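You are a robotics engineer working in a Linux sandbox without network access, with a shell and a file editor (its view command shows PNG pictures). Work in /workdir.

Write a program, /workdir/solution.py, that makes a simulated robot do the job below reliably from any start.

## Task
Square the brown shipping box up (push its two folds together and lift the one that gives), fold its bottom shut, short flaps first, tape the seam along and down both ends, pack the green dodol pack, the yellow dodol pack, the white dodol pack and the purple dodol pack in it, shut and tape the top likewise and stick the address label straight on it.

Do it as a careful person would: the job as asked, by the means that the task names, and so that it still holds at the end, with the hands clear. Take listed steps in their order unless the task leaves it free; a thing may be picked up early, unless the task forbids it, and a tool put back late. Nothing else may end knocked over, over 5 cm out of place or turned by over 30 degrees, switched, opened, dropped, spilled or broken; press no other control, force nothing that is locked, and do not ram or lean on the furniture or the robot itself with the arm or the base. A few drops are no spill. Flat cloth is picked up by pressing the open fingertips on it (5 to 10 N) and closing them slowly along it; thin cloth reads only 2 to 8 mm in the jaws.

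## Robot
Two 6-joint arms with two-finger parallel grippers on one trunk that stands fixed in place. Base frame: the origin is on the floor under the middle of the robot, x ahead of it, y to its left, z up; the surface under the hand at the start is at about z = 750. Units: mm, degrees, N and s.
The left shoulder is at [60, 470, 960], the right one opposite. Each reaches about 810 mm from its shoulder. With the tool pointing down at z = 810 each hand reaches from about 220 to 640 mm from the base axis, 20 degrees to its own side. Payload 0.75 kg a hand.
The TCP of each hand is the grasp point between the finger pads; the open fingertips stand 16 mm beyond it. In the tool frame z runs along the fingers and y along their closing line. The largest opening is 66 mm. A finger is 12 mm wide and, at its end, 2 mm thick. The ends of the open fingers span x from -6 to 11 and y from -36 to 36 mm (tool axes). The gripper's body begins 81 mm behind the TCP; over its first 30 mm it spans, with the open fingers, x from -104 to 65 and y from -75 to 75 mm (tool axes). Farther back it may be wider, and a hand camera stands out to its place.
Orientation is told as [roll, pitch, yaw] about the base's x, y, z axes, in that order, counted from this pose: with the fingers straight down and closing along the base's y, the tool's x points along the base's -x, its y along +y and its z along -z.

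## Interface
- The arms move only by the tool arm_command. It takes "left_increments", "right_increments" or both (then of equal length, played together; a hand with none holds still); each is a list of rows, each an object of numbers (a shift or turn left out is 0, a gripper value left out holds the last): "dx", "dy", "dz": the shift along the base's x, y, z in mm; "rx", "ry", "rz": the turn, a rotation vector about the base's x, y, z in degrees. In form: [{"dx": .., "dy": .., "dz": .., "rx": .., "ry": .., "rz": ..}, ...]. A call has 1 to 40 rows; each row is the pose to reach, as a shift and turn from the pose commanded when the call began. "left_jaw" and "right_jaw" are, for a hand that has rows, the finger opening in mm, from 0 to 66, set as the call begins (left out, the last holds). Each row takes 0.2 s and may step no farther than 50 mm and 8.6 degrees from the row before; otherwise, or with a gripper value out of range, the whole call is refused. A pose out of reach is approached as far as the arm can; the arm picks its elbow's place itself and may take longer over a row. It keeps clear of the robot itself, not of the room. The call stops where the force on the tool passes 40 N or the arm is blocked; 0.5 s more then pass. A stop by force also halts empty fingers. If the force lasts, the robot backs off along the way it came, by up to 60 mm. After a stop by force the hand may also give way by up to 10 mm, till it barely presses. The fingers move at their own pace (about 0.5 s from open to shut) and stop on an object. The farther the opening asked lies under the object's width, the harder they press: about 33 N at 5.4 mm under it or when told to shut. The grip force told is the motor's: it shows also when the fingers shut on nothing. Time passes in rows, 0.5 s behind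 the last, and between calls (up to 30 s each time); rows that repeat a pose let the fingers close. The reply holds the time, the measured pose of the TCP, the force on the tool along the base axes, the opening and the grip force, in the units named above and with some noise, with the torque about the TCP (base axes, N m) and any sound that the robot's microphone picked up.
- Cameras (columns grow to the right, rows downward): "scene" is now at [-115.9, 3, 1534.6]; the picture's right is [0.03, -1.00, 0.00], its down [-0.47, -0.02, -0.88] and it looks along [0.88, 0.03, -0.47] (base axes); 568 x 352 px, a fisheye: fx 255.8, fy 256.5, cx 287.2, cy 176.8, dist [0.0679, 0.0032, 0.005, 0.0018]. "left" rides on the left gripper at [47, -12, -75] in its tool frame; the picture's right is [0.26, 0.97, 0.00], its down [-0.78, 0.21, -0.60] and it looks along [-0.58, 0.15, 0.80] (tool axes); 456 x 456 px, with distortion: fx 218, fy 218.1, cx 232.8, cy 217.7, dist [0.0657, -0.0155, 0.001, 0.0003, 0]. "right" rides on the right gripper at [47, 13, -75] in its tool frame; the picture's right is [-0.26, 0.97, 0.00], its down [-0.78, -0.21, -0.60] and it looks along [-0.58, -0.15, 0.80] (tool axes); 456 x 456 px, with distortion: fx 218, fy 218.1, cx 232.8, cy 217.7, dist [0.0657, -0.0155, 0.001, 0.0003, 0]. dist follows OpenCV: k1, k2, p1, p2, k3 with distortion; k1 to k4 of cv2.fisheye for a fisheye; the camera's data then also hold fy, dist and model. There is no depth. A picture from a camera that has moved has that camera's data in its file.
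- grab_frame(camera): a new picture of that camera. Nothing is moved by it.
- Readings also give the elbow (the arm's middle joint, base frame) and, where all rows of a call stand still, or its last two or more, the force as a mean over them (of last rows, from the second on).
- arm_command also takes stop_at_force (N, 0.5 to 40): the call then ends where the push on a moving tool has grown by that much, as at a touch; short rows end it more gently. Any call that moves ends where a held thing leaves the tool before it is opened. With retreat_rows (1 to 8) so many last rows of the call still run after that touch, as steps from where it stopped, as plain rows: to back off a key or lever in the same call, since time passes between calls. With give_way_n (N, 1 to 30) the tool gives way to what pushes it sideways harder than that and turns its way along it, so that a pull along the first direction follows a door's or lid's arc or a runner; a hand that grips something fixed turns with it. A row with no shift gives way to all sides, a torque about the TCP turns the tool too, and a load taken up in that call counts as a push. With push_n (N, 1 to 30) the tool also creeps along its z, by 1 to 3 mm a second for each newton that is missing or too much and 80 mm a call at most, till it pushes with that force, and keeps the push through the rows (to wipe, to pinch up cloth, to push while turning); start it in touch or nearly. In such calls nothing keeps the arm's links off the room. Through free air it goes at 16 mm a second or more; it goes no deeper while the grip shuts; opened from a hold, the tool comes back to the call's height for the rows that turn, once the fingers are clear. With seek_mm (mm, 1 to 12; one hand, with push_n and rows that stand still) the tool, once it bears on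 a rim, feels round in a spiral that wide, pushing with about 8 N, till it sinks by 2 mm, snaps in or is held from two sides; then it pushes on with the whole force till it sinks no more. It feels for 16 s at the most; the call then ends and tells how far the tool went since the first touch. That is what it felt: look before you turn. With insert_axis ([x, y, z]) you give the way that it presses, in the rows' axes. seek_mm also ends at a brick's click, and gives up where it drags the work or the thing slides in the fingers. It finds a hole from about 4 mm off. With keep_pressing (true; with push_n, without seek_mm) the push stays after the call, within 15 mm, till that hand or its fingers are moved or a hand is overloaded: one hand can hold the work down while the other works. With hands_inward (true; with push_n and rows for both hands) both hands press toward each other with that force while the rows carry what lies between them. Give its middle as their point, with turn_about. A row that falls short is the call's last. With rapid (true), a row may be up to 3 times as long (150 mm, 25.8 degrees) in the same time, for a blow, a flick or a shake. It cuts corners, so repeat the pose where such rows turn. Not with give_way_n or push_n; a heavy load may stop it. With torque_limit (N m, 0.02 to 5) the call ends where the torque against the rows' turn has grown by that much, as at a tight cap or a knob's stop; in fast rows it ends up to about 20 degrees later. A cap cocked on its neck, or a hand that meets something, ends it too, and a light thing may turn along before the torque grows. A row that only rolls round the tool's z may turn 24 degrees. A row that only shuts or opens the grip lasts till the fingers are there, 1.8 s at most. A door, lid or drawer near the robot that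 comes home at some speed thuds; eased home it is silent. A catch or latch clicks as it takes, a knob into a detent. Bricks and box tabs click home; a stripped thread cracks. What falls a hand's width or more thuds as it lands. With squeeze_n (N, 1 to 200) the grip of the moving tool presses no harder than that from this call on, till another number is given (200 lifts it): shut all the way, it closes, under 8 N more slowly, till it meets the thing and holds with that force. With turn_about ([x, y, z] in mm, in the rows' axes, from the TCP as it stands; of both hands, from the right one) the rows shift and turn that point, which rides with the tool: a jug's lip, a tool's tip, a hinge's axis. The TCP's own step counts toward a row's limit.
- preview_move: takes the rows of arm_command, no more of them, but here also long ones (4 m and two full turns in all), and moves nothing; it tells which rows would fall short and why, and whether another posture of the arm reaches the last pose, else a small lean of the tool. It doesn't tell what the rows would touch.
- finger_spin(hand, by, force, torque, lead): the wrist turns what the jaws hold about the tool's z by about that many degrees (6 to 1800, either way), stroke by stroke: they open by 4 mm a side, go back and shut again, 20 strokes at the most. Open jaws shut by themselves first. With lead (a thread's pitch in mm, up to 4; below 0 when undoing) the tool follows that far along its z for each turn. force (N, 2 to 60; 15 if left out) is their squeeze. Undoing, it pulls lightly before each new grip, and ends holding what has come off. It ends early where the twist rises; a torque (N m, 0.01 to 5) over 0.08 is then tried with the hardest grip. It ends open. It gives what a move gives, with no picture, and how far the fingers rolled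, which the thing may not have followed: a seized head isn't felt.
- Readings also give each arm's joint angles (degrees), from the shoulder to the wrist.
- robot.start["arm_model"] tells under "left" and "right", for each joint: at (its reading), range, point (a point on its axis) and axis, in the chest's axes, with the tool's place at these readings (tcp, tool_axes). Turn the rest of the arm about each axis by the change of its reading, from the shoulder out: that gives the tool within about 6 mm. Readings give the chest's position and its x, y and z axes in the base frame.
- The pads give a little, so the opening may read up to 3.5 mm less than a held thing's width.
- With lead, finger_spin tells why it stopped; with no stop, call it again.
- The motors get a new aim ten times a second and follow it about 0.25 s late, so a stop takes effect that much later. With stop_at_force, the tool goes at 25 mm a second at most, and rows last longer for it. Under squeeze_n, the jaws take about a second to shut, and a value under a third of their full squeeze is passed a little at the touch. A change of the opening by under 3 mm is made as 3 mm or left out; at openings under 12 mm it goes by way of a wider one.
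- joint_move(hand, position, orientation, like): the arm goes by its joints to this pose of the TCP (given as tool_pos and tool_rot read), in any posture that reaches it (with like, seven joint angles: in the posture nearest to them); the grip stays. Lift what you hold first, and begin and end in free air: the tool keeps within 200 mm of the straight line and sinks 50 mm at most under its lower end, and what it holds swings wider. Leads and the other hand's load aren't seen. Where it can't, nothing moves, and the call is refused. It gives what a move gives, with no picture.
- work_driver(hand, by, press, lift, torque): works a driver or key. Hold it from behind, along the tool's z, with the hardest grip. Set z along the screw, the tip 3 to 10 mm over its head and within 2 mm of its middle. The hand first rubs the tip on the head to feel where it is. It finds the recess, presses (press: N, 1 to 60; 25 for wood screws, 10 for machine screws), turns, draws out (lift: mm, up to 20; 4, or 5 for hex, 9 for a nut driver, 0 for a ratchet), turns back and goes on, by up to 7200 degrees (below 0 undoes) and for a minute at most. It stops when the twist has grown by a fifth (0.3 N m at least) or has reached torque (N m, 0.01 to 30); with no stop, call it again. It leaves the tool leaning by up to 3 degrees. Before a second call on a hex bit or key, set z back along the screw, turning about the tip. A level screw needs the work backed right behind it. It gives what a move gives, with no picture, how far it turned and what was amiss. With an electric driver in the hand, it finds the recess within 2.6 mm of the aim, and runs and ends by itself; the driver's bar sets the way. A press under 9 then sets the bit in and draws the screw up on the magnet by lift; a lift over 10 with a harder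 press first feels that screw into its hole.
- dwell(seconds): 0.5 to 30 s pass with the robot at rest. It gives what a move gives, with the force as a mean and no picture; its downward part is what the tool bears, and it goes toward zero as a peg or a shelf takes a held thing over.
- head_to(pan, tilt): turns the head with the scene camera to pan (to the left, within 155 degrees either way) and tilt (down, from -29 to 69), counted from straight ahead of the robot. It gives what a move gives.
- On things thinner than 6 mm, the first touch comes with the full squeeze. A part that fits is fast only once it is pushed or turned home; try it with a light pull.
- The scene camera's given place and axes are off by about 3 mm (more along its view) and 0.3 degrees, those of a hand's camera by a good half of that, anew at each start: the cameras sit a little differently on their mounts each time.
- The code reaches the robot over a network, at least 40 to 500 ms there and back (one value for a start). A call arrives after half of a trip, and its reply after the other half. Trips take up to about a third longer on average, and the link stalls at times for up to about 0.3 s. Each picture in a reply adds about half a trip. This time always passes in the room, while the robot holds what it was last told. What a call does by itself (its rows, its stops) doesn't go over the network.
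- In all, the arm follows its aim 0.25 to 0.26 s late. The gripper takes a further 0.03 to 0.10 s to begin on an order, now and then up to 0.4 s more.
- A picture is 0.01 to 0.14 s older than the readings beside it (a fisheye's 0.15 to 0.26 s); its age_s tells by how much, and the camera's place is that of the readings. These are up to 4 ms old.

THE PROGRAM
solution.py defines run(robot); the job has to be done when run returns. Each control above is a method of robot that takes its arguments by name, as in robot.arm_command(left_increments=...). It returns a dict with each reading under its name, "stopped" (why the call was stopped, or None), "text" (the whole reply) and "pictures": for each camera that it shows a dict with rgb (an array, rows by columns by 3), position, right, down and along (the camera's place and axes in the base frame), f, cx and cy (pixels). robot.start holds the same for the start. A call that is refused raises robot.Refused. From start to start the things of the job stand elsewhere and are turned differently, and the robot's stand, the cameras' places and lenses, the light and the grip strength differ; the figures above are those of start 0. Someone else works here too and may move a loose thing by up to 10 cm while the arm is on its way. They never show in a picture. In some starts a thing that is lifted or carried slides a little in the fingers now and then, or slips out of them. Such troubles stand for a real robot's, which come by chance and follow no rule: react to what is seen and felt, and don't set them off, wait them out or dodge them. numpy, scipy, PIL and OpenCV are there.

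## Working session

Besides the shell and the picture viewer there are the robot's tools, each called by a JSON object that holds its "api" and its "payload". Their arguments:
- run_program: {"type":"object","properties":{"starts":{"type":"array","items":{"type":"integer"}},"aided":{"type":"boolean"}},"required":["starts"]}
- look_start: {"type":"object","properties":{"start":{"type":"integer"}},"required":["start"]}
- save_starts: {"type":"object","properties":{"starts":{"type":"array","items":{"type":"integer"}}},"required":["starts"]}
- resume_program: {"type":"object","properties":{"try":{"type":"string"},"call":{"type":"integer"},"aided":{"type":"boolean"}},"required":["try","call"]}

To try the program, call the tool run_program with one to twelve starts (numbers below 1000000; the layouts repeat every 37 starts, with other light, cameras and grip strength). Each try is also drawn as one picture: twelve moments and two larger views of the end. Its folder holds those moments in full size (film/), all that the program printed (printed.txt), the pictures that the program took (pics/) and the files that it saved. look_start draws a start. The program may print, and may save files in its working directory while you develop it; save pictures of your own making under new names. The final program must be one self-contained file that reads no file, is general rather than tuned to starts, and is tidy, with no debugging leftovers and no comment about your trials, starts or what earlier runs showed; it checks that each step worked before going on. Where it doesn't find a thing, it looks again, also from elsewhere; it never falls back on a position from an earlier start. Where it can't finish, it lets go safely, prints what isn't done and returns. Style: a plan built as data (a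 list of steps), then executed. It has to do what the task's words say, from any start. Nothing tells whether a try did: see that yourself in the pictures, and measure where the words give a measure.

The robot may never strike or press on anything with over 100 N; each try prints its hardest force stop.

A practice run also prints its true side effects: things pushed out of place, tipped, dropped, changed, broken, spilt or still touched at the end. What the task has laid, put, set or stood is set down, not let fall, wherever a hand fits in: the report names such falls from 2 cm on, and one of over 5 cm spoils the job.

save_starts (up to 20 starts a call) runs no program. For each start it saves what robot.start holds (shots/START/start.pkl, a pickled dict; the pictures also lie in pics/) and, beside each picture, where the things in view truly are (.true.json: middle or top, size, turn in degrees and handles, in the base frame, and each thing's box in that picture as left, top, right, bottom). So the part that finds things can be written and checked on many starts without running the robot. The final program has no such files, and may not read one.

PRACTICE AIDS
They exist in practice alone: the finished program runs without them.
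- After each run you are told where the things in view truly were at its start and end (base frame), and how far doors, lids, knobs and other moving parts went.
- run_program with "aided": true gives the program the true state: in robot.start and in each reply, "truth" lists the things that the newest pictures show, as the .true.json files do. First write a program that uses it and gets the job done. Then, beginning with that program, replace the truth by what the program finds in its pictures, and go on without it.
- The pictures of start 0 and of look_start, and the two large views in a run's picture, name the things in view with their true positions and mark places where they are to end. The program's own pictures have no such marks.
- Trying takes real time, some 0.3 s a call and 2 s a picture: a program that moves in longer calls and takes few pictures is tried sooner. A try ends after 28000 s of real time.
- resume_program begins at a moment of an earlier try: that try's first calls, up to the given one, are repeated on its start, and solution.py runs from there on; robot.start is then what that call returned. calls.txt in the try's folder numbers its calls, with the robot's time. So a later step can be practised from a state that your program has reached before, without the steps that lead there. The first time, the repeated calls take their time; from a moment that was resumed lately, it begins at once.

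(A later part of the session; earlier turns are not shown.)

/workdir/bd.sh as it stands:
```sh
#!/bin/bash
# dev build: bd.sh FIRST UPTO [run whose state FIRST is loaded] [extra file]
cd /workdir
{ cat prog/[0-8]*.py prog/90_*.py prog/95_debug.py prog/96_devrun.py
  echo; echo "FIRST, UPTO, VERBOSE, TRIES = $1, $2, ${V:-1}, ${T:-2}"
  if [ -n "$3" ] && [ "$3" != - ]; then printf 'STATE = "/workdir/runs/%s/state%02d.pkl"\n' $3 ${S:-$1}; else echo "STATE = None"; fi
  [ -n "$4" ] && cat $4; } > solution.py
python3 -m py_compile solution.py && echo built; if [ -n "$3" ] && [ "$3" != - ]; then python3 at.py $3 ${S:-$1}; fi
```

```bash
cd /workdir; cat prog/40_view.py; cat prog/95_debug.py; cat dry.py
```

```text
# ---------------------------------------------------------------- pictures

BENCH_RGB = vec(95, 135, 168)
# Hue, its tolerance, and the ranges of saturation and brightness, once the bench's blue is made BENCH_RGB.
COLOURS = {"bench": (-127, 35, (0.2, 9), (25, 999)), "card": (60, 28, (0.1, 0.85), (35, 999)),
           "tape": (58, 18, (0.3, 9), (20, 999)), "red": (26, 18, (0.35, 9), (25, 999)),
           "green": (148, 40, (0.25, 9), (25, 999)), "yellow": (86, 17, (0.26, 9), (45, 999)),
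           "purple": (-56, 35, (0.25, 9), (25, 999)), "white": (0, 999, (-9, 0.26), (135, 999)),
           "slate": (0, 999, (-9, 0.27), (-99, 128)), "black": (0, 999, (-9, 0.3), (-99, 85)),
           "deck": (0, 999, (-9, 0.27), (-99, 165))}
# What things may stand on, by its height: its colour and how far it goes along x.
GROUNDS = {BENCH_Z: ("bench", 220, 760), DECK_Z: ("deck", -180, 180)}


def between(values, low, high, soft):
    return np.clip(np.minimum(values - low, high - values) / soft + 0.5, 0, 1)


def sample(image, pixels):
    """The image's values between its pixels."""
    flat = np.clip(pixels, -9, 9999).reshape(-1, 2).astype(np.float32)
    grid = np.resize(flat, (len(flat) // 1000 + 1, 1000, 2))
    values = cv2.remap(image, grid[..., 0], grid[..., 1], cv2.INTER_LINEAR, borderMode=cv2.BORDER_REPLICATE)
    return values.reshape((-1,) + image.shape[2:])[:len(flat)].reshape(pixels.shape[:-1] + image.shape[2:])


class View:
    """A picture with the lens and the pose (camera to base) it was taken with."""

    def __init__(self, picture, gains=np.ones(3)):
        axes = np.column_stack([picture["right"], picture["down"], picture["along"]])
        self.T = pose(Rotation.from_matrix(axes).as_matrix(), picture["position"])
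        self.f, self.c = vec(picture["f"], picture["fy"]), vec(picture["cx"], picture["cy"])
        self.dist, self.fisheye = np.asarray(picture["dist"], float), picture["model"] == "fisheye"
        rgb = cv2.GaussianBlur(np.asarray(picture["rgb"], np.float32), (0, 0), 0.6)
        blue = rgb[(rgb[..., 2] > 1.35 * rgb[..., 0]) & (rgb[..., 1] > 1.15 * rgb[..., 0]) & (rgb[..., 2] > 60)]
        self.gains = BENCH_RGB / np.median(blue, 0) if len(blue) > 6000 else gains
        self.rgb = rgb * self.gains.astype(np.float32)
        # What is overexposed has no colour of its own.
        burnt = np.clip((rgb.min(-1, keepdims=True) - 215) / 30, 0, 1)
        r, g, b = np.moveaxis(self.rgb * (1 - burnt) + 255 * burnt, -1, 0)
        self.brightness = (r + g + b) / 3
        self.hue = np.degrees(np.arctan2((r + g) / 2 - b, r - g))
        self.saturation = np.hypot((r + g) / 2 - b, r - g) / (self.brightness + 15)
        self.hidden = np.zeros(r.shape, np.float32)
        self.maps = {}

    @property
    def eye(self):
        return self.T[:3, 3]

    def likeness(self, colour):
        """For each pixel, from 0 to 1: does it have this colour?"""
        if colour not in self.maps:
            hue, tolerance, saturation, brightness = COLOURS[colour]
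            self.maps[colour] = (between(wrap(self.hue - hue), -tolerance, tolerance, 12)
                                 * between(self.saturation, *saturation, 0.12)
                                 * between(self.brightness, *brightness, 30))
        return self.maps[colour]

    def project(self, points):
        """Where points show; far outside the picture if they are behind the camera."""
        x, y, z = np.moveaxis(apply(inv(self.T), points), -1, 0)
        k = self.dist
        if self.fisheye:
            r = np.hypot(x, y) + 1e-9
            t = np.arctan2(r, z)
            s = t * (1 + k[0] * t ** 2 + k[1] * t ** 4 + k[2] * t ** 6 + k[3] * t ** 8) / r
            u, v = x * s, y * s
        else:
            x, y = x / np.maximum(z, 1e-3), y / np.maximum(z, 1e-3)
            r2 = np.minimum(x * x + y * y, 3.0)
            s = 1 + k[0] * r2 + k[1] * r2 ** 2 + k[4] * r2 ** 3
            u = x * s + 2 * k[2] * x * y + k[3] * (r2 + 2 * x * x)
            v = y * s + k[2] * (r2 + 2 * y * y) + 2 * k[3] * x * y
        return np.stack([u, v], -1) * self.f + self.c

    def rays(self, pixels):
        """Unit directions, in the base frame, that these pixels look along."""
        K = np.array([[self.f[0], 0, self.c[0]], [0, self.f[1], self.c[1]], [0, 0, 1]])
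        undistort = cv2.fisheye.undistortPoints if self.fisheye else cv2.undistortPoints
        xy = undistort(np.reshape(pixels, (-1, 1, 2)).astype(float), K, self.dist).reshape(-1, 2)
        d = np.c_[xy, np.ones(len(xy))] @ self.T[:3, :3].T
        return d / np.linalg.norm(d, axis=1, keepdims=True)

    def shows(self, pixels, border=3):
        """Whether these pixels are in the picture and free of the robot."""
        size = np.array(self.hidden.shape[::-1])
        return ((pixels >= border) & (pixels < size - 1 - border)).all(-1) & (sample(self.hidden, pixels) < 0.5)

    def covered(self, solids):
        """A coarse mask of the part of the picture that these solids cover."""
        rows, columns = self.hidden.shape
        grid = np.stack(np.meshgrid(np.arange(1.5, columns, 4), np.arange(1.5, rows, 4)), -1)
        mask = np.isfinite(solids.hits(self.eye, self.rays(grid))).any(1).reshape(grid.shape[:2])
        return cv2.resize(mask.astype(np.float32), (columns, rows), interpolation=cv2.INTER_LINEAR)


def tape_shows(view, lid, points):
    """Whether, at all these points in the lid's frame, a strip stands out from the card on both sides of it."""
    across = np.add.outer((0, -40, 40), range(-6, 7, 2))[..., None] * Y
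    pixels = view.project(apply(lid, points[:, None, None] + across))
    colours = np.ma.array(np.log(sample(view.rgb, pixels) + 5), mask=np.repeat(~view.shows(pixels)[..., None], 3, -1))
    strip, *flanks = np.moveaxis(np.ma.median(colours, axis=2), 1, 0)
    change = np.ma.array([strip - flank for flank in flanks])
    contrast = ((change - 0.6 * change.mean(-1, keepdims=True)) ** 2).sum(-1).min(0) ** 0.5
    return bool((contrast.filled(0) > 0.065).all())


def share_of(view, colour, points):
    """What part of these points, as far as they show, has this colour."""
    pixels = view.project(points)
    shown = view.shows(pixels)
    return sample(view.likeness(colour), pixels)[shown].sum() / max(shown.sum(), len(points) / 4)


def camera_pose(arm, eye, target, roll):
    """The tool pose whose camera stands at `eye` and has `target` in the part of its picture free of the fingers."""
    z = unit(target - eye)
    y = unit(cross(z, cross(unit(target - arm.shoulder + 150 * UP), z) + 0.3 * cross(UP, z)))
    R = np.column_stack([cross(y, z), y, z]) @ rot(UP, roll) @ rot(X, -20)
    return pose(R, eye) @ inv(CAMERA_IN_TOOL[arm.hand])


# ---------------------------------------------------------------- finding known shapes in pictures

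def search(view, solids, middle, radius, yaws, known):
    """Level poses near `middle` in which a thing explains the picture's colours, with their scores, the best first.

    `known` masks what other things cover.
    """
    points = solids.points(40)
    height, size = points[:, 2].mean(), np.linalg.norm(points - UP * points[:, 2].mean(), axis=1).max()
    pitch, (ground, nearest, farthest) = max(2.5, size / 32, radius / 140), GROUNDS[round(middle[2])]

    def grid(half):
        steps = np.arange(-math.ceil(half / pitch), math.ceil(half / pitch) + 1) * pitch
        return np.stack(np.meshgrid(middle[0] + steps, middle[1] + steps, middle[2] + height, indexing="ij"), -1)[:, :, 0]

    plane, patch = grid(radius + 1.5 * size), grid(1.5 * size)
    pixels = view.project(plane)
    free = view.shows(pixels) * (1 - sample(known, pixels))
    colours = [colour for colour in dict.fromkeys(solids.colours) if colour in COLOURS]
    maps = {c: ((sample(view.likeness(c), pixels) - 0.35) * free).astype(np.float32) for c in colours + [ground]}
    scores = []
    for yaw in yaws:
        depth = solids.at(level(*middle, yaw)).hits(view.eye, (patch - view.eye).reshape(-1, 3))
        seen = np.where(np.isfinite(depth.min(1)), np.array(solids.colours)[depth.argmin(1)], "")
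        seen = seen.reshape(patch.shape[:2])
        inside = (seen != "").astype(np.float32)
        ring = cv2.dilate(inside, np.ones((7, 7))) - inside
        inside, ring = inside / inside.sum(), ring / ring.sum()
        scores.append(cv2.filter2D(maps[ground], -1, 0.4 * ring - inside) + sum(
            cv2.filter2D(maps[c], -1, inside * (seen == c) - 0.6 * ring / len(colours)) for c in colours))
    score, turn = np.max(scores, 0), np.argmax(scores, 0)
    allowed = np.linalg.norm(plane[..., :2] - middle[:2], axis=-1) <= radius
    allowed &= (plane[..., 0] > nearest) & (plane[..., 0] < farthest)
    found = []
    while allowed.any() and len(found) < 5:
        best = np.unravel_index(np.argmax(np.where(allowed, score, -9)), score.shape)
        found.append((score[best], level(*plane[best][:2], middle[2], yaws[turn[best]])))
        allowed &= np.linalg.norm(plane - plane[best], axis=-1) > size
    return found


def edge_samples(solids, view):
    """Places along all edges, a few pixels apart: which solid, where on it, and the way the edge runs."""
    index, local, run = [], [], []
    for i, size in enumerate(solids.sizes):
        pitch = max(2.0, norm(solids.middles[i] - view.eye) / view.f[0] * (2.0 if view.fisheye else 6.0))
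        lines = [(axis, np.insert(signs, axis, 0.0)) for axis in range(3)
                 for signs in itertools.product((-1.0, 1.0), repeat=2)]
        if solids.rounds[i]:
            eye = (view.eye - solids.middles[i]) @ solids.axes[i]
            grazing = [atan(eye[1], eye[0]) + s * acos(size[0] / math.hypot(eye[0], eye[1])) for s in (-1, 1)]
            lines = [(2, vec(cos(a), sin(a), 0)) for a in grazing]
            a = np.linspace(0, 2 * math.pi, math.ceil(2 * math.pi * size[0] / pitch), endpoint=False)
            for end in (-1, 1):
                local.append(np.c_[np.cos(a), np.sin(a), np.full(len(a), end)])
                run.append(np.c_[-np.sin(a), np.cos(a), 0 * a])
        for axis, centre in lines:
            count = int(2 * size[axis] / pitch)
            local.append(centre + np.outer((np.arange(count) + 0.5) / max(count, 1) * 2 - 1, np.eye(3)[axis]))
            run.append(np.tile(np.eye(3)[axis], (count, 1)))
        index += [i] * (sum(map(len, local)) - len(index))
    return np.array(index), np.concatenate(local), np.einsum("nij,nj->ni", solids.axes[index], np.concatenate(run))


def outline(view, solids, others):
    """The edge samples at which the picture should change colour, their outward normals and both colours."""
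    index, local, run = edge_samples(solids, view)
    points = solids.place(index, local)
    pixels = view.project(points)
    normals = (view.project(points + run) - pixels) @ ((0, -1), (1, 0))
    normals /= np.linalg.norm(normals, axis=1, keepdims=True) + 1e-9
    keep = view.shows(pixels + 3 * normals) & view.shows(pixels - 3 * normals)
    index, local, points, pixels, normals = (a[keep] for a in (index, local, points, pixels, normals))
    if not len(index):
        return index, local, pixels, normals, index, index
    scene = solids + others
    names = np.array(scene.colours + ["other"])
    depth = scene.hits(view.eye, view.rays(pixels + normals * vec(-2.5, -0.2, 0, 0.2, 2.5)[:, None, None]))
    depth = np.c_[depth, np.full(len(depth), 1e6)].reshape(5, len(index), -1)
    first = names[depth.argmin(-1)]
    own = np.array(solids.colours)[index]
    keep = ((first[0] == first[1]) & (first[3] == first[4]) & ((first[1] == own) != (first[3] == own))
            & (depth[2].min(-1) > np.linalg.norm(points - view.eye, axis=1) - 3))
    flipped = first[3] == own
    normals[flipped] *= -1
    return tuple(a[keep] for a in (index, local, pixels, normals, own, np.where(flipped, first[1], first[3])))


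def match_edges(view, pixels, normals, inner, outer, reach):
    """How far along each normal the expected change of colour lies, and how clear it is (0 where there is none)."""
    steps = np.arange(-reach - 3, reach + 3.1, 0.5)
    lines = pixels[:, None] + normals[:, None] * steps[:, None]
    rgb = sample(view.rgb, lines)
    slope = np.linalg.norm(rgb[:, 2:] - rgb[:, :-2], axis=-1)[:, 4:-4]
    inside, outside = np.zeros(lines.shape[:2]), np.zeros(lines.shape[:2])
    for own, beyond in set(zip(inner, outer)):
        if own in COLOURS and beyond != "robot":
            rows = (inner == own) & (outer == beyond)
            inside[rows] = sample(view.likeness(own), lines[rows])
            outside[rows] = sample(view.likeness(beyond), lines[rows]) if beyond in COLOURS else 0.5 - inside[rows] / 2
            if beyond in ("bench", "deck"):
                inside[rows] = np.maximum(inside[rows], 0.4 - outside[rows])
    fit = (inside[:, :-12] + inside[:, 2:-10]) * (outside[:, 10:-2] + outside[:, 12:]) / 4 * view.shows(lines[:, 6:-6])
    before, at, after = slope[:, :-2], slope[:, 1:-1], slope[:, 2:]
    clarity = fit * (at >= before) * (at > after) * at / (at + 12) * (at > 5)
    rows, best = np.arange(len(pixels)), (clarity * (1 - 0.4 * np.abs(steps[6:-6]) / reach)).argmax(1)
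    peak = (before - after)[rows, best] / np.minimum((before - 2 * at + after)[rows, best], -1e-6) / 4
    return steps[6:-6][best] + np.clip(peak, -0.25, 0.25), clarity[rows, best]


def fit_edges(views, model, guess, spread, others, reaches=(6, 3, 1.5), cameras=None, first=None):
    """Fits the numbers of `model` to the pictures; `cameras` may set the views' poses from them too.

    Gives the numbers and, for each view, how many edge samples it should show and how many of them fit.
    """
    numbers, spread = np.array(guess if first is None else first, float), np.array(spread, float)

    def build(numbers):
        if cameras:
            cameras(numbers)
        return model(numbers)

    for reach in reaches:
        solids, matches = build(numbers), []
        for view in views:
            index, local, pixels, normals, inner, outer = outline(view, solids, others)
            shift, clarity = match_edges(view, pixels, normals, inner, outer, reach)
            telling = np.isin(inner, list(COLOURS)) & np.isin(outer, list(COLOURS))
            matches.append((view, index, local, pixels + normals * shift[:, None], normals, clarity, telling))

        def misses(numbers):
            solids = build(numbers)
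            return [((view.project(solids.place(index, local)) - target) * normals).sum(1)
                    for view, index, local, target, normals, _, _ in matches]

        clarity = np.concatenate([match[5] for match in matches])
        miss = np.concatenate(misses(numbers))
        slopes = np.array([np.concatenate(misses(numbers + 0.05 * e)) - miss for e in np.eye(len(numbers))]).T / 0.05
        change = np.zeros(len(numbers))
        for scale in np.geomspace(reach, max(0.4, reach / 4), 6):
            weights = 4 * clarity * (clarity > 0.08) / (1 + ((miss + slopes @ change) / scale) ** 2) ** 1.5
            change = -np.linalg.solve(slopes.T * weights @ slopes + np.diag(spread ** -2.0),
                                      slopes.T @ (weights * miss) + (numbers - guess) / spread ** 2)
        numbers = numbers + change
    return numbers, np.array([(match[6].sum(), ((np.abs(miss) < 1) & (match[5] > 0.08) & match[6]).sum())
                              for match, miss in zip(matches, misses(numbers))])


def slid(T, numbers):
    """A pose turned about the upright and shifted on the bench."""
    return pose(rot(UP, numbers[2]) @ T[:3, :3], T[:3, 3] + (numbers[0], numbers[1], 0))


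def locate(views, shaped, loose, area, yaws, things, room):
    """How well and where a thing shows in the first view, refined in all of them; a score of 0 if it does not show.

    `shaped` gives its solids from the changes of its creases, which are as uncertain as `loose` says.
    """
    view, solids, found = views[0], shaped(0 * loose), [(0.0, None, None)]
    known, rough = view.covered(things), []
    for score, T in search(view, solids, *area, yaws, known):
        if score > 0.2:
            rough += search(view, solids, T[:3, 3], 25, yaw_of(T) + np.arange(-12, 13, 3), known)[:1]
    for score, T in rough:
        if score > (0.65 if len(loose) else 0.35):
            spread = np.r_[10, 10, 10, loose]
            numbers, counts = fit_edges(views, lambda p: shaped(p[3:]).at(slid(T, p)), 0 * spread, spread, things + room,
                                        (6, 6, 4, 2, 1.5) if len(loose) else (4, 2, 1.5) if view.fisheye else (9, 4, 2))
            expected, fitting = counts.sum(0)
            if fitting >= max(12, 0.45 * expected):
                found.append((score + fitting / expected, slid(T, numbers), numbers[3:]))
    return max(found, key=lambda option: option[0])



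# ---------------------------------------------------------------- development only
import pickle, sys, time, traceback, os
np.set_printoptions(precision=1, suppress=True, linewidth=200)
TRUTH, RECORD, OFFLINE = {}, [], False


class Recorder:
    def __init__(self, robot):
        self.robot, self.Refused, self.start = robot, robot.Refused, robot.start
        if len(robot.start.get("pictures", {})) < 3:
            self.start = dict(robot.start, pictures=pickle.load(open("/workdir/shots/0/start.pkl", "rb"))["pictures"])
            if "left_tool_pos" not in self.start: self.start = dict(robot.dwell(seconds=0.5), pictures=self.start["pictures"])
        self.note("start", {}, self.start)

    def note(self, name, arguments, reply):
        TRUTH.update({x["name"].replace("brown shipping box", "box"): dict(x, call=len(RECORD)) for x in reply.get("truth", [])})
        if OFFLINE: RECORD.append(None); return
        r = dict(reply)
        r["pictures"] = {c: dict(p, rgb=cv2.imencode(".png", np.asarray(p["rgb"]))[1]) for c, p in reply.get("pictures", {}).items()}
        RECORD.append(None)
        with open("record.pkl", "ab") as f: pickle.dump((name, {k: v for k, v in arguments.items() if "increments" not in k}, r), f)

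    def __getattr__(self, name):
        def call(**arguments):
            try: reply = getattr(self.robot, name)(**arguments)
            except self.Refused as e:
                self.note(name, arguments, {"refused": str(e)}); raise
            self.note(name, arguments, reply)
            return reply
        return call


def true_place(name):
    x = TRUTH.get({"gun": "red tape gun", "feeder": "address label"}.get(name, name + " dodol pack"))
    if x is None: return None
    if name == "feeder": return level(*x["centre"][:2], 825, x["yaw"] + 90) @ inv(LABEL_ON_FEEDER)
    return level(*x["centre"][:2], x["foot_top_z"][0], x["yaw"])


def true_box():
    """pose of the box's own frame (z toward its top), its square angle and flaps, from the newest truth"""
    parts = {k: x for k, x in TRUTH.items() if k == "box" or k.startswith("box ") and "now" in x}
    if not parts: return None
    newest = max(x["call"] for x in parts.values())
    square = 2
    walls = [(x["call"], 180 - x["now"] if "back" in k else x["now"]) for k, x in parts.items() if "wall" in k]
    if walls: square = max(walls)[1]
    flaps = np.zeros((2, 4)); M = box_solids(square, OPEN, OPEN).middles; P, Q = [], []
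    for w, n in enumerate(("front", "right", "back", "left")):
        x = parts.get("box %s wall" % n if w else "box")
        if x and x["call"] == newest: P.append(M[w]); Q.append(x["centre"])
        for e, s in ((0, -1), (1, 1)):
            x = parts.get("box %s %s flap" % (n, ("bottom", "top")[e]))
            if x: flaps[e, w] = x["now"]
            if x and x["call"] == newest: P.append(M[w] + UP * s * HALF_HEIGHT[w]); Q.append(x["pivot"])
    P, Q = np.array(P), np.array(Q, float)
    if len(P) < 3 or np.linalg.svd(P - P.mean(0))[1][1] < 20: return None
    R = Rotation.align_vectors(Q - Q.mean(0), P - P.mean(0))[0].as_matrix()
    return pose(R, Q.mean(0) - R @ P.mean(0)), square, flaps


def place_error(A, B, period=360):
    return "-" if B is None else "%.1f %.1f %.1f" % (*(A[:2, 3] - B[:2, 3]), wrap(yaw_of(A) - yaw_of(B), period))


def box_report(world):
    t = true_box(); B = world.box
    if B is None: return ""
    s = "box %s %.0f %.0f %.0f sq %.0f %s" % (B.stance[0], *B.place[:2, 3], yaw_of(B.place), B.square, B.flaps.round().astype(int))
    if t is None: return s
    T, square, flaps = t; D = inv(B.middle) @ T; own = T[:3, :3].T @ B.middle[:3, :3]
    end = int(own[2, 2] > 0); N = np.array([-Y, -X, Y, X]); order = [int(np.argmax(N @ own @ n)) for n in N]
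    e = inv(B.place)[:3, :3] @ (B.middle[:3, 3] - T[:3, 3])
    return s + " TRUE sq %.0f %s err %.1f %.1f %.1f yaw %.1f tilt %.0f" % (square, flaps[end][order].round().astype(int), *e, wrap(yaw_of(B.middle) - yaw_of(T), 180), acos(abs(D[2, 2]))) + (" low %s" % flaps[1 - end].round().astype(int) if np.abs(flaps[1 - end] - 90 * (B.stance == "upright")).max() > 4 else "")


def save_state(world, index):
    if OFFLINE: return
    state = {k: v for k, v in vars(world).items() if k not in ("robot", "reply")}
    with open("state%02d.pkl" % index, "wb") as f: Pickler(f).dump((len(RECORD), state, dict(TRUTH)))


class Pickler(pickle.Pickler):
    def persistent_id(self, x):
        if isinstance(x, type) and x.__name__ in ("Arm", "Chain", "Box", "Solids", "View", "Layout"): return x.__name__


class Unpickler(pickle.Unpickler):
    def persistent_load(self, name): return globals()[name]


def load_state(world, path):
    with open(path, "rb") as f: calls, state, truth = Unpickler(f).load()
    vars(world).update(state); TRUTH.update({k: dict(x, call=-1) for k, x in truth.items()})
    return calls




def true_gun(world):
    from scipy.optimize import least_squares
    x, arm = TRUTH["red tape gun"], world["right"]
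    make = lambda p: arm.T @ small_move(p) @ arm.in_hand
    def res(p):
        G = make(p)
        return np.r_[G[:3, 3] - x["centre"], apply(G, (-93.6, -18, 0)) - x["handles"][0], acos(G[2, 2]) - x["tilt"], p[:3] * (0.3, 0, 0.3), p[3:] * 0.02]
    return make(least_squares(res, np.zeros(6)).x)


def tell_roller(world):
    R = world["right"]; t = true_box(); lid = world.box.lid
    if t: lid = level(*t[0][:2, 3], lid[2, 3], yaw_of(lid) + wrap(yaw_of(t[0]) - yaw_of(lid), 180))
    G = inv(lid) @ true_gun(world); K = inv(world.box.lid) @ R.T @ R.in_hand
    print("k%.0f,%.0f" % tuple(apply(K, ROLLER)[[0, 2]]), "T%.0f,%.0f,%.0f" % tuple(apply(G, (141, -48, 0))), "t%.0f s%.0f,%.0f" % (atan(G[0, 0], -G[2, 0]), atan(G[0, 2], -G[1, 2]), atan(G[2, 2], -G[1, 2])),
          "b%.0f" % apply(inv(world.box.lid), lid[:3, 3])[0], R.opening, " ".join(s[7:] for s in world.sounds), end=" | "); world.sounds.clear()
#!/usr/bin/env python3
# dry.py STARTS...: runs the plan on a purely kinematic robot; things are where the program takes them to be
import sys; sys.path.insert(0,'/workdir')
import warnings; warnings.simplefilter("ignore")
import dev
from dev import *
exec(compile(open('/workdir/prog/90_run.py').read(),'90_run.py','exec'),vars(dev))
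class Fake:
    class Refused(Exception): pass
    def __init__(s,n):
        r=pickle.load(open('/workdir/shots/%d/start.pkl'%n,'rb'))
        s.state=dict(r,stopped=None,text=''); s.start=dict(s.state); s.calls=0
        A={h:Arm(h,r) for h in SIDE}; s.C={h:Chain(h) for h in SIDE}
        s.T={h:A[h].read_T for h in SIDE}; s.q={h:A[h].read_q for h in SIDE}; s.world=None
    def out(s,dt):
        s.state['time_s']+=dt; s.calls+=1
        for h in SIDE:
            q=s.world[h].aim_q; T=s.C[h].tool(q)
            s.state[h+'_tool_pos']=list(T[:3,3]); s.state[h+'_tool_rot']=list(Rotation.from_matrix(T[:3,:3]@TOOL_DOWN).as_euler('xyz',degrees=True)); s.state[h+'_joint angles']=list(np.insert(q,2,0))
        return dict(s.state)
    def arm_command(s,**a):
        for h in SIDE:
            if h+'_jaw' in a:
                f=sys._getframe(4).f_code.co_name
                s.state[h+'_gripper_width']=a[h+'_jaw'] or {'take_pack':47.4,'take_gun':21.7,'carry_box':3}.get(f,0)
        return s.out(0.7+0.2*max(len(a.get(h+'_increments',[])) for h in SIDE))
    def joint_move(s,**a): return s.out(2)
    def head_to(s,**a): return s.out(1)
    def dwell(s,seconds): return s.out(seconds)
class Blind(World):
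    def look(s,c): return None
    def find(s,name,*v): return s.places[name]
    def find_box(s,*v,like=()):
        if like: s.box=like[0]
        return s.box
    def find_in_hand(s,*a): pass
dev.tape_shows=lambda *a: True; dev.share_of=lambda *a: 1.0; dev.fit_edges=lambda v,m,g,*a: (g,np.array([[50,50]]))
def table(n):
    L=layout(n); t=things(n)
    f=L['feeder'][:3,3]; ys=[L[c][1,3] for c in PACK_COLOURS]
    return TABLES.get(n%37,(230 if L['flat'][0,3]<465 else 278, max(ys)+50))
TABLES=json.load(open('/workdir/tables.json')) if os.path.exists('/workdir/tables.json') else {}
TABLES={int(k):v for k,v in TABLES.items()}
def world_for(n,seed=None):
    L=layout(n); near,left=table(n)[:2]
    if 'gun' not in L: g=table(n)[2:]; L['gun']=level(g[0],g[1],750,g[2])
    f=Fake(n%37); w=Blind(f); f.world=w
    for h in SIDE: w.swing(h,REST)
    w.box=Box('lying',L.pop('flat'),2.0); w.places=L; w.near_edge=near
    x,y=BENCH_MAP[...,0],BENCH_MAP[...,1]; g=L['gun']
    bare=np.uint8((x>near)&(y<left)&(y>g[1,3]-(70))&(x<near+440))
    w.bare=cv2.distanceTransform(bare,cv2.DIST_L2,5)*MAP_PITCH
    w.walls=STAND+block("wall",(near+BENCH_DEPTH,-1500,700),(1200,900,1100))
    return w
if __name__=='__main__':
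    log=[]
    def wrapf(name,fmt):
        g=getattr(dev,name)
        def h(*a,**k): log.append(fmt(*a,**k)); return g(*a,**k)
        setattr(dev,name,h)
    P=lambda T:'%.0f,%.0f,%.0f'%(T[0,3],T[1,3],yaw_of(T))
    wrapf('put_pack',lambda w,h,p:'%s:%s'%(h[0],w[h].holds[0]))
    pl=dev.plan_labelling
    def pl2(w,b,s):
        r=pl(w,b,s)
        if r and not s: log.append('label %s %.0f %+.0f'%(r[0],atan(r[1][1,2],r[1][0,2]),r[1][2,1]))
        return r
    dev.plan_labelling=pl2
    wrapf('slide_pack',lambda w,n,g:'slide %s %s>%s'%(n,P(w.places[n]),P(g)))
    wrapf('slide_box',lambda w,g,p:'%s %s>%s'%(''.join(h[0] for h in p).upper(),P(w.box.place),P(g)))
    args=sys.argv[1:]; upto=None
    if args[0].startswith('-'): upto=int(args.pop(0)[1:])
    for n in (range(37) if args==['all'] else map(int,args)):
        w=world_for(n); log.clear(); t=time.time()
        for i,(name,*acts) in list(enumerate(dev.PLAN))[1:upto]:
            try: [a(w) for a in acts if a is not dev.calibrate]
            except Failed as e: log.append('FAILED %s: %s'%(name,e)); break
            if i==1: log.append('st %.0f,%.0f'%tuple(w.station[:2,3]))
            if i==3: log.append('sq '+P(w.box.place))
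        print(n,*log,'t%.0f cpu%.0f'%(w.reply['time_s'],time.time()-t),flush=True)
```

```bash
cd /workdir; cat dev.py; cat ed.py; cat at.py; cat exp/spy.py
```

```text
import pickle, json, os, sys, glob, time
for _f in sorted(glob.glob('/workdir/prog/[0-8]*.py')): exec(compile(open(_f).read(), _f, 'exec'))
np.set_printoptions(precision=1, suppress=True, linewidth=200)
def things(s):
    d={}
    for f in glob.glob(f'/workdir/shots/{s%37}/pics/*.true.json'):
        for x in json.load(open(f))['things']: d[x['name'].replace("brown shipping box","box")]=x
    return d
def load_png(f):
    j=json.load(open(f[:-4]+'.json')); j['rgb']=cv2.imread(f)[:,:,::-1].copy(); return View(j)
FLAT=np.column_stack([X,UP,-Y])
def flat_from_truth(t):
    """level pose of the middle of the flat box; x points from fold A to fold C"""
    yaw=t['box inside']['yaw']; R=rot(UP,yaw); P=[]
    S=box_solids(2,OPEN,OPEN)
    for w,n in enumerate(('front','right','back','left')):
        for i,k in ((w,'box %s wall'%n if w else 'box'),(4+w,'box %s bottom flap'%n),(8+w,'box %s top flap'%n)):
            if k in t: m=S.middles[i]; P.append(np.array(t[k]['centre'])-R@vec(-m[0],m[2],0))
    return level(*np.mean(P,0)[:2],750,yaw)
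GUNS={0:(547,-539,17),2:(459,-599,10),6:(530,-559,-2),9:(546,-585,18),19:(512,-501,-8),28:(488,-488,12),32:(459,-448,10),36:(519,-615,11),26:(459,-498,10)}
def layout(s):
    t=things(s); out={'flat':flat_from_truth(t)}
    for c in PACK_COLOURS:
        x=t.get(c+' dodol pack')
        if x: out[c]=level(*x['centre'][:2],750,x['yaw'])
    x=t.get('address label')
    if x: out['feeder']=level(*x['centre'][:2],825,x['yaw']+90)@inv(LABEL_ON_FEEDER)
    if s%37 in GUNS: g=GUNS[s%37]; out['gun']=level(g[0],g[1],750,g[2])
    return out
def rest_view(s): return load_png(sorted(glob.glob(f'/workdir/runs/058_start{s}/pics/*scene.png'))[-1])
RESTS=(0,2,6,9,14,16,19,20,23,28,32,36)
def ids(v,S):
    h,w=v.rgb.shape[:2]; px=np.stack(np.meshgrid(np.arange(w),np.arange(h)),-1).reshape(-1,2)
    c=v.project(S.points(60)); keep=((px>c.min(0)-3)&(px<c.max(0)+3)).all(1)
    out=np.full(len(px),-1)
    if keep.any():
        d=S.hits(v.T[:3,3],v.rays(px[keep])); out[keep]=np.where(np.isfinite(d.min(1)),d.argmin(1),-1)
    return out.reshape(h,w)
def draw(v,S,others=NOTHING,s=3,im=None,col=(0,255,0)):
    if im is None: im=cv2.resize(np.clip(v.rgb/v.gains,0,255).astype(np.uint8)[:,:,::-1],None,fx=s,fy=s,interpolation=cv2.INTER_CUBIC)
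    for p in outline(v,S,others)[2]: cv2.circle(im,tuple(np.round((p+0.5)*s-0.5).astype(int).tolist()),1 if s>2 else 0,col,-1)
    return im
FLATBOX=box_solids(2,OPEN,OPEN).at(pose(np.column_stack([-X,UP,Y]),(0,0,0)))
FLATBOX=FLATBOX.at(pose(None,(0,0,6.3)))
def tile(ims,cols,f='/workdir/v/a.png'):
    H=max(i.shape[0] for i in ims);W=max(i.shape[1] for i in ims)
    ims=[cv2.copyMakeBorder(i,0,H-i.shape[0],0,W-i.shape[1],0) for i in ims]
    while len(ims)%cols: ims.append(np.zeros_like(ims[0]))
    cv2.imwrite(f,np.vstack([np.hstack(ims[i:i+cols]) for i in range(0,len(ims),cols)]))
def pack_solids(c): return SHAPES.get(c,SHAPES['white'])
exec(compile(open('/workdir/prog/95_debug.py').read(),'95_debug.py','exec'))
def records(run):
    out=[]
    with open(f'/workdir/runs/{run}/record.pkl','rb') as f:
        while True:
            try: out.append(pickle.load(f))
            except EOFError: break
    return out
def decoded(r): return dict(r,pictures={c:dict(p,rgb=cv2.imdecode(p['rgb'],1)) for c,p in r.get('pictures',{}).items()})
class Replay:
    class Refused(Exception): pass
    def __init__(s,run,at=0): s.log=records(run); s.i=at+1; s.start=decoded(s.log[at][2])
    def __getattr__(s,name):
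        def call(**a):
            n,_,r=s.log[s.i]; s.i+=1
            assert n==name,(s.i,n,name)
            if 'refused' in r: raise s.Refused(r['refused'])
            return decoded(r)
        return call
OFFLINE=True
def seen(run,state=None):
    """a world and all the views of a record, each with the truth known by then"""
    log=records(run); R=Replay(run); TRUTH.clear(); w=World(Recorder(R)); views=[]
    if state is not None: load_state(w,f'/workdir/runs/{run}/state%02d.pkl'%state)
    for i,(n,a,r) in enumerate(log[1:],1):
        R.i=i
        if 'refused' in r: continue
        if n=='grab_frame': v=w.look(a['camera']); v.call=i; v.truth=dict(TRUTH); v.opening={h:w[h].opening for h in SIDE}; v.tools={h:w[h].T for h in SIDE}; views.append(v)
        else: w.call(n)
    return w,views
def why(hand,paths,k=None):
    c=Chain(hand)
    for p in (paths if isinstance(paths,list) else [paths])[:k]:
        print(len(c.courses(whole(p))),*['%s%s'%(n,[x.round().astype(int).tolist() for x in c.postures(pushing(leg[-1])[0])[:1]]) for n,leg in p.items()])
def hands_gap(TL,TR,ol=66,orr=66): return min(hand_solids(ol).at(TL).distance(apply(TR,hand_points(orr))).min(),hand_solids(orr).at(TR).distance(apply(TL,hand_points(ol))).min())
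def top(w,*clouds,s=0.6):
    im=np.full((int(620*s),int(1300*s),3),255,np.uint8); P=lambda p:(int((520-p[1])*s),int((800-p[0])*s))
    for p in BENCH_MAP[::2,::2].reshape(-1,3)[w.bare[::2,::2].ravel()>0]: im[P(p)[1],P(p)[0]]=(255,200,150)
    for c,col in zip(clouds,((0,0,255),(0,160,0))):
        for p in c[c[:,2]<800]: cv2.circle(im,P(p),0,col,-1)
    for n,T in w.places.items():
        cv2.polylines(im,[cv2.convexHull(np.array([P(p) for p in w.shapes[n].at(T).points()]))],True,(0,0,0),1); cv2.putText(im,n[0],P(T[:3,3]),0,0.4,(0,0,0))
    cv2.polylines(im,[cv2.convexHull(np.array([P(p) for p in w.box.solids().points()]))],True,(0,100,180),2)
    cv2.rectangle(im,(0,0),im.shape[1::-1],(0,0,0)); return im
def trace(run,a,b=None,hands='lr'):
    log=records(run)
    for i in range(a,min(b or 9999,len(log))):
        n,g,r=log[i]
        if n=='grab_frame': print(i,'pic',g['camera']); continue
        if 'refused' in r: print(i,n,'REFUSED',r['refused'][:200]); continue
        s=' | '.join('%s %s F%s j%.1f'%(h[0],np.round(r[h+'_tool_pos']).astype(int),np.round(r[h+'_wrist_force']).astype(int),r[h+'_gripper_width']) for h in SIDE if h[0] in hands)
        extra=[l for l in r['text'].split('\n') if 'heard' in l or 'reach' in l or 'stopped' in l]
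        print(i,n[:5],'t%.0f'%r['time_s'],s,*extra)
def pics(run,*calls,cols=3,s=1.0,f='/workdir/v/a.png'):
    log=records(run); ims=[]
    for i in calls:
        n,g,r=log[i]; c=g['camera']; im=cv2.imdecode(r['pictures'][c]['rgb'],1)[:,:,::-1]
        if c!='scene': im=im[::-1,::-1]
        im=cv2.resize(np.ascontiguousarray(im),None,fx=s,fy=s,interpolation=cv2.INTER_CUBIC); cv2.putText(im,'%d %s'%(i,c),(4,16),0,0.55,(0,0,255),2); ims.append(im)
    tile(ims,cols,f)
def world_at(run,state,call,log=None):
    log=log or records(run); w=World(Recorder(Replay(run))); load_state(w,f'/workdir/runs/{run}/state%02d.pkl'%state)
    r=[x[2] for x in log[:call+1] if 'left_tool_pos' in x[2]][-1]
    for a in w.arms.values(): a.read(r)
    return w
import re
def sub(f,a,b,n=1):
    f=[x for x in __import__('glob').glob('/workdir/prog/%s*'%f)][0]
    s=open(f).read(); assert s.count(a)>=1,(f,a); open(f,'w').write(s.replace(a,b) if n==0 else s.replace(a,b,n))
def fn(f,name,text):
    """replaces a top-level function or a method (with its indentation) by text"""
    f=[x for x in __import__('glob').glob('/workdir/prog/%s*'%f)][0]
    s=open(f).read(); m=re.search(r'^( *)def %s\(.*?\n(?=\n*(?:^\1\S|^\S|\Z))(?<!,\n)'%name,s,re.M|re.S); assert m,(f,name)
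    rest=s[m.end():]
    open(f,'w').write(s[:m.start()]+(text.strip('\n')+'\n'+rest if text.strip() else rest.lstrip('\n')))
#!/usr/bin/env python3
# at.py RUN STATE: the number in calls.txt at which that state was saved
import sys; sys.path.insert(0,'/workdir')
from dev import *
run,state=sys.argv[1],int(sys.argv[2])
with open(f'/workdir/runs/{run}/state%02d.pkl'%state,'rb') as f: calls=Unpickler(f).load()[0]
log=records(run); lines=[l.split() for l in open(f'/workdir/runs/{run}/calls.txt') if l[0].isdigit()]
print('resume',run,'call',int(lines[-1][0])-(len(log)-calls), lines[-1-(len(log)-calls)], log[calls-1][0])

def before(world):
    play = World.play
    def spy(self, paths, *legs, **k):
        if self["right"].holds != "gun" or "right" not in paths or "up" not in paths["right"]: return play(self, paths, *legs, **k)
        for leg in legs:
            if leg in ("down", "cut"):
                for i in range(len(paths["right"][leg])):
                    self.go({h: [p[leg][i]] for h, p in paths.items()}, **k); tell_roller(self)
            else: play(self, paths, leg, **k); print(leg, end=" "); tell_roller(self)
    World.play = spy
```

```bash
cd /workdir; ./bd.sh 7 16 078_start20 exp/spy.py
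```

```text
built
resume 078_start20 call 236 ['236', '785.6', 's', 'grab_frame'] grab_frame
```

{"api": "resume_program", "payload": {"try": "078_start20", "call": 236, "aided": true}}

```text
start 20: the program ran to its end; ended at 1650 s after 275 calls; force stops 0; side effects: none; picture: runs/080_start20/film.png
truly, at the start (base frame, mm): brown shipping box middle [432.0, -9.0, 752.0], turned -85.0 degrees; green dodol pack middle [311.0, 299.0, 768.0], turned 112.0 degrees; brown shipping box inside top [390.0, -13.0, 833.0], turned -85.0 degrees; yellow dodol pack middle [347.0, 173.0, 768.0], turned 86.0 degrees; white dodol pack middle [416.0, 288.0, 768.0], turned -13.0 degrees; purple dodol pack middle [472.0, 182.0, 768.0], turned -49.0 degrees; address label middle [576.0, 194.0, 825.0], turned -87.0 degrees; brown shipping box left bottom flap middle [344.0, 14.0, 758.0], turned to 0.0 degrees (shut 90.0, open 0.0); brown shipping box front bottom flap middle [343.0, -16.0, 752.0], turned to 0.0 degrees (shut 90.0, open 0.0); brown shipping box left wall middle [429.0, 21.0, 758.0], turned to 2.0 degrees (shut 90.0, open 0.0); brown shipping box back bottom flap middle [356.0, -176.0, 761.0], turned to 0.0 degrees (shut 90.0, open 0.0); brown shipping box back wall middle [444.0, -169.0, 761.0], turned to 178.0 degrees (shut 90.0, open 0.0); brown shipping box left top flap middle [514.0, 27.0, 758.0], turned to 0.0 degrees (shut 90.0, open 0.0); brown shipping box front top flap middle [520.0, -2.0, 752.0], turned to 0.0 degrees (shut 90.0, open 0.0); brown shipping box back top flap middle [533.0, -162.0, 761.0], turned to 0.0 degrees (shut 90.0, open 0.0); label feeder middle [614.0, 195.0, 787.0], turned -87.0 degrees
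truly, at the end (base frame, mm): brown shipping box middle [411.0, 29.0, 800.0], turned -24.0 degrees; address label middle [389.0, -14.0, 850.0], turned -113.0 degrees; dodol bar middle [388.0, -672.0, 769.0], turned -87.0 degrees; dodol bar middle [322.0, -672.0, 769.0], turned -90.0 degrees; small plastic board middle [355.0, -672.0, 754.0], turned -90.0 degrees
truly, parts that move: brown shipping box left bottom flap turns from 90 (shut) to 0 (open) degrees: 0 at the start, 0 to 90 on the way, 89.7 at the end; brown shipping box front bottom flap turns from 90 (shut) to 0 (open) degrees: 0 at the start, 0 to 90.3 on the way, 90 at the end; brown shipping box left wall turns from 90 (shut) to 0 (open) degrees: 2 at the start, 2 to 88.5 on the way, 88.1 at the end; brown shipping box back bottom flap turns from 90 (shut) to 0 (open) degrees: 0 at the start, 0 to 90.3 on the way, 90 at the end; brown shipping box back wall turns from 90 (shut) to 0 (open) degrees: 178 at the start, 91.5 to 178 on the way, 91.9 at the end; brown shipping box left top flap turns from 90 (shut) to 0 (open) degrees: 0 at the start, 0 to 100 on the way, 89.9 at the end; brown shipping box front top flap turns from 90 (shut) to 0 (open) degrees: 0 at the start, -31.8 to 90.3 on the way, 90.2 at the end; brown shipping box back top flap turns from 90 (shut) to 0 (open) degrees: 0 at the start, -35.6 to 90.3 on the way, 90.2 at the end
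110,-6 T-124,1,-24 t63 s1,-2 b4 23.0 rip | k-110,-45 T-124,2,-62 t62 s1,-2 b4 23.0 rip, snap, rip | k-120,-45 T-134,1,-63 t63 s3,-1 b4 23.0  | k-109,-46 T-124,1,-64 t63 s1,-2 b4 23.0  | k-109,-47 T-125,1,-66 t62 s1,-2 b4 23.0  | k-105,-42 T-125,-1,-57 t48 s1,-2 b4 23.0  | k-105,-44 T-128,-2,-54 t34 s0,-2 b4 23.0 snap | k-105,-44 T-128,-2,-54 t34 s0,-2 b4 23.0  | k-124,-44 T-146,-2,-54 t33 s3,-2 b4 23.0  | k-150,-44 T-172,-1,-54 t33 s3,-2 b4 23.0  | leave k-159,57 T-175,-163,55 t16 s2,-2 b4 22.3  |     166 box u 376 -42 -25 sq 90 [80 90 90 90]
FAILED 166 the seam is not taped all along ['check_tape'] 
    box u 376 -42 -25 sq 90 [80 90 90 90]
    173 box u 376 -42 -25 sq 90 [80 90 90 90]
    179 box u 377 -43 -24 sq 90 [80 90 90 90] TRUE sq 88 [90 90 90 90] err -3.1 2.4 -0.0 yaw 0.1 tilt 0
    193 box u 377 -42 -25 sq 90 [90 90 90 90] TRUE sq 88 [90 90 90 90] err -3.6 3.2 -0.0 yaw -0.3 tilt 0
    197 in hand gun [ 0.5 -9.8 -0.6] [-2.6 -1.4  8.1]
come k145,-46 T139,1,-43 t-1 s-0,-3 b4 21.6  | start k113,-45 T125,8,-46 t6 s2,-3 b4 23.2 rip | up k103,18 T99,2,18 t-0 s-0,-3 b4 21.6 rip | begin k38,11 T33,1,12 t9 s0,-3 b4 21.6 rip, rip, rip, rip, rip | along k-77,10 T-77,-1,12 t48 s3,-1 b4 21.9 rip, rip, rip, rip rip, rip | over k-125,-5 T-130,-1,-10 t68 s2,-1 b4 21.6 rip | k-111,-5 T-125,4,-22 t63 s2,-1 b4 23.0 rip | k-111,-42 T-124,3,-59 t63 s1,-1 b4 23.0 rip, snap, rip | k-121,-44 T-135,3,-61 t63 s3,-1 b4 22.8  | k-110,-46 T-125,4,-63 t63 s2,-1 b5 22.8  | k-110,-47 T-126,4,-65 t62 s2,-1 b5 22.8  | k-106,-40 T-124,3,-54 t49 s1,-2 b5 22.8  | k-106,-42 T-128,3,-51 t34 s1,-2 b5 22.8 snap | k-105,-42 T-127,2,-51 t34 s0,-2 b5 22.8  | k-124,-41 T-146,2,-51 t34 s3,-2 b5 22.8  | k-150,-42 T-172,2,-51 t34 s3,-2 b5 22.8  | leave k-159,59 T-180,-157,56 t15 s1,-3 b5 22.3  |     228 box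 u 377 -43 -25 sq 90 [90 90 90 90]
13 shut and tape the top call 231 t 1513 
    232 box u 377 -43 -25 sq 90 [90 90 90 90]
    236 feeder 12.0 1.7 -0.8
    242 box u 378 -44 -25 sq 90 [90 90 90 90] TRUE sq 88 [90 90 90 90] err -3.2 2.4 -0.0 yaw -0.4 tilt 0
    246 in hand label [-0.2  0.2  1.7] [ 3.9  0.6 -9.7]
    247 box u 378 -43 -24 sq 90 [90 90 90 90] TRUE sq 88 [90 90 90 90] err -3.1 3.3 -0.0 yaw -0.2 tilt 0
14 lay the label on the lid call 256 t 1573 
    261 box u 377 -42 -24 sq 90 [90 90 90 90]
    266 box u 378 -42 -24 sq 90 [90 90 90 90] TRUE sq 88 [90 90 90 90] err -3.2 3.7 -0.0 yaw 0.3 tilt 0
    272 box u 377 -42 -24 sq 90 [90 90 90 90]
15 press the label down call 275 t 1650
```

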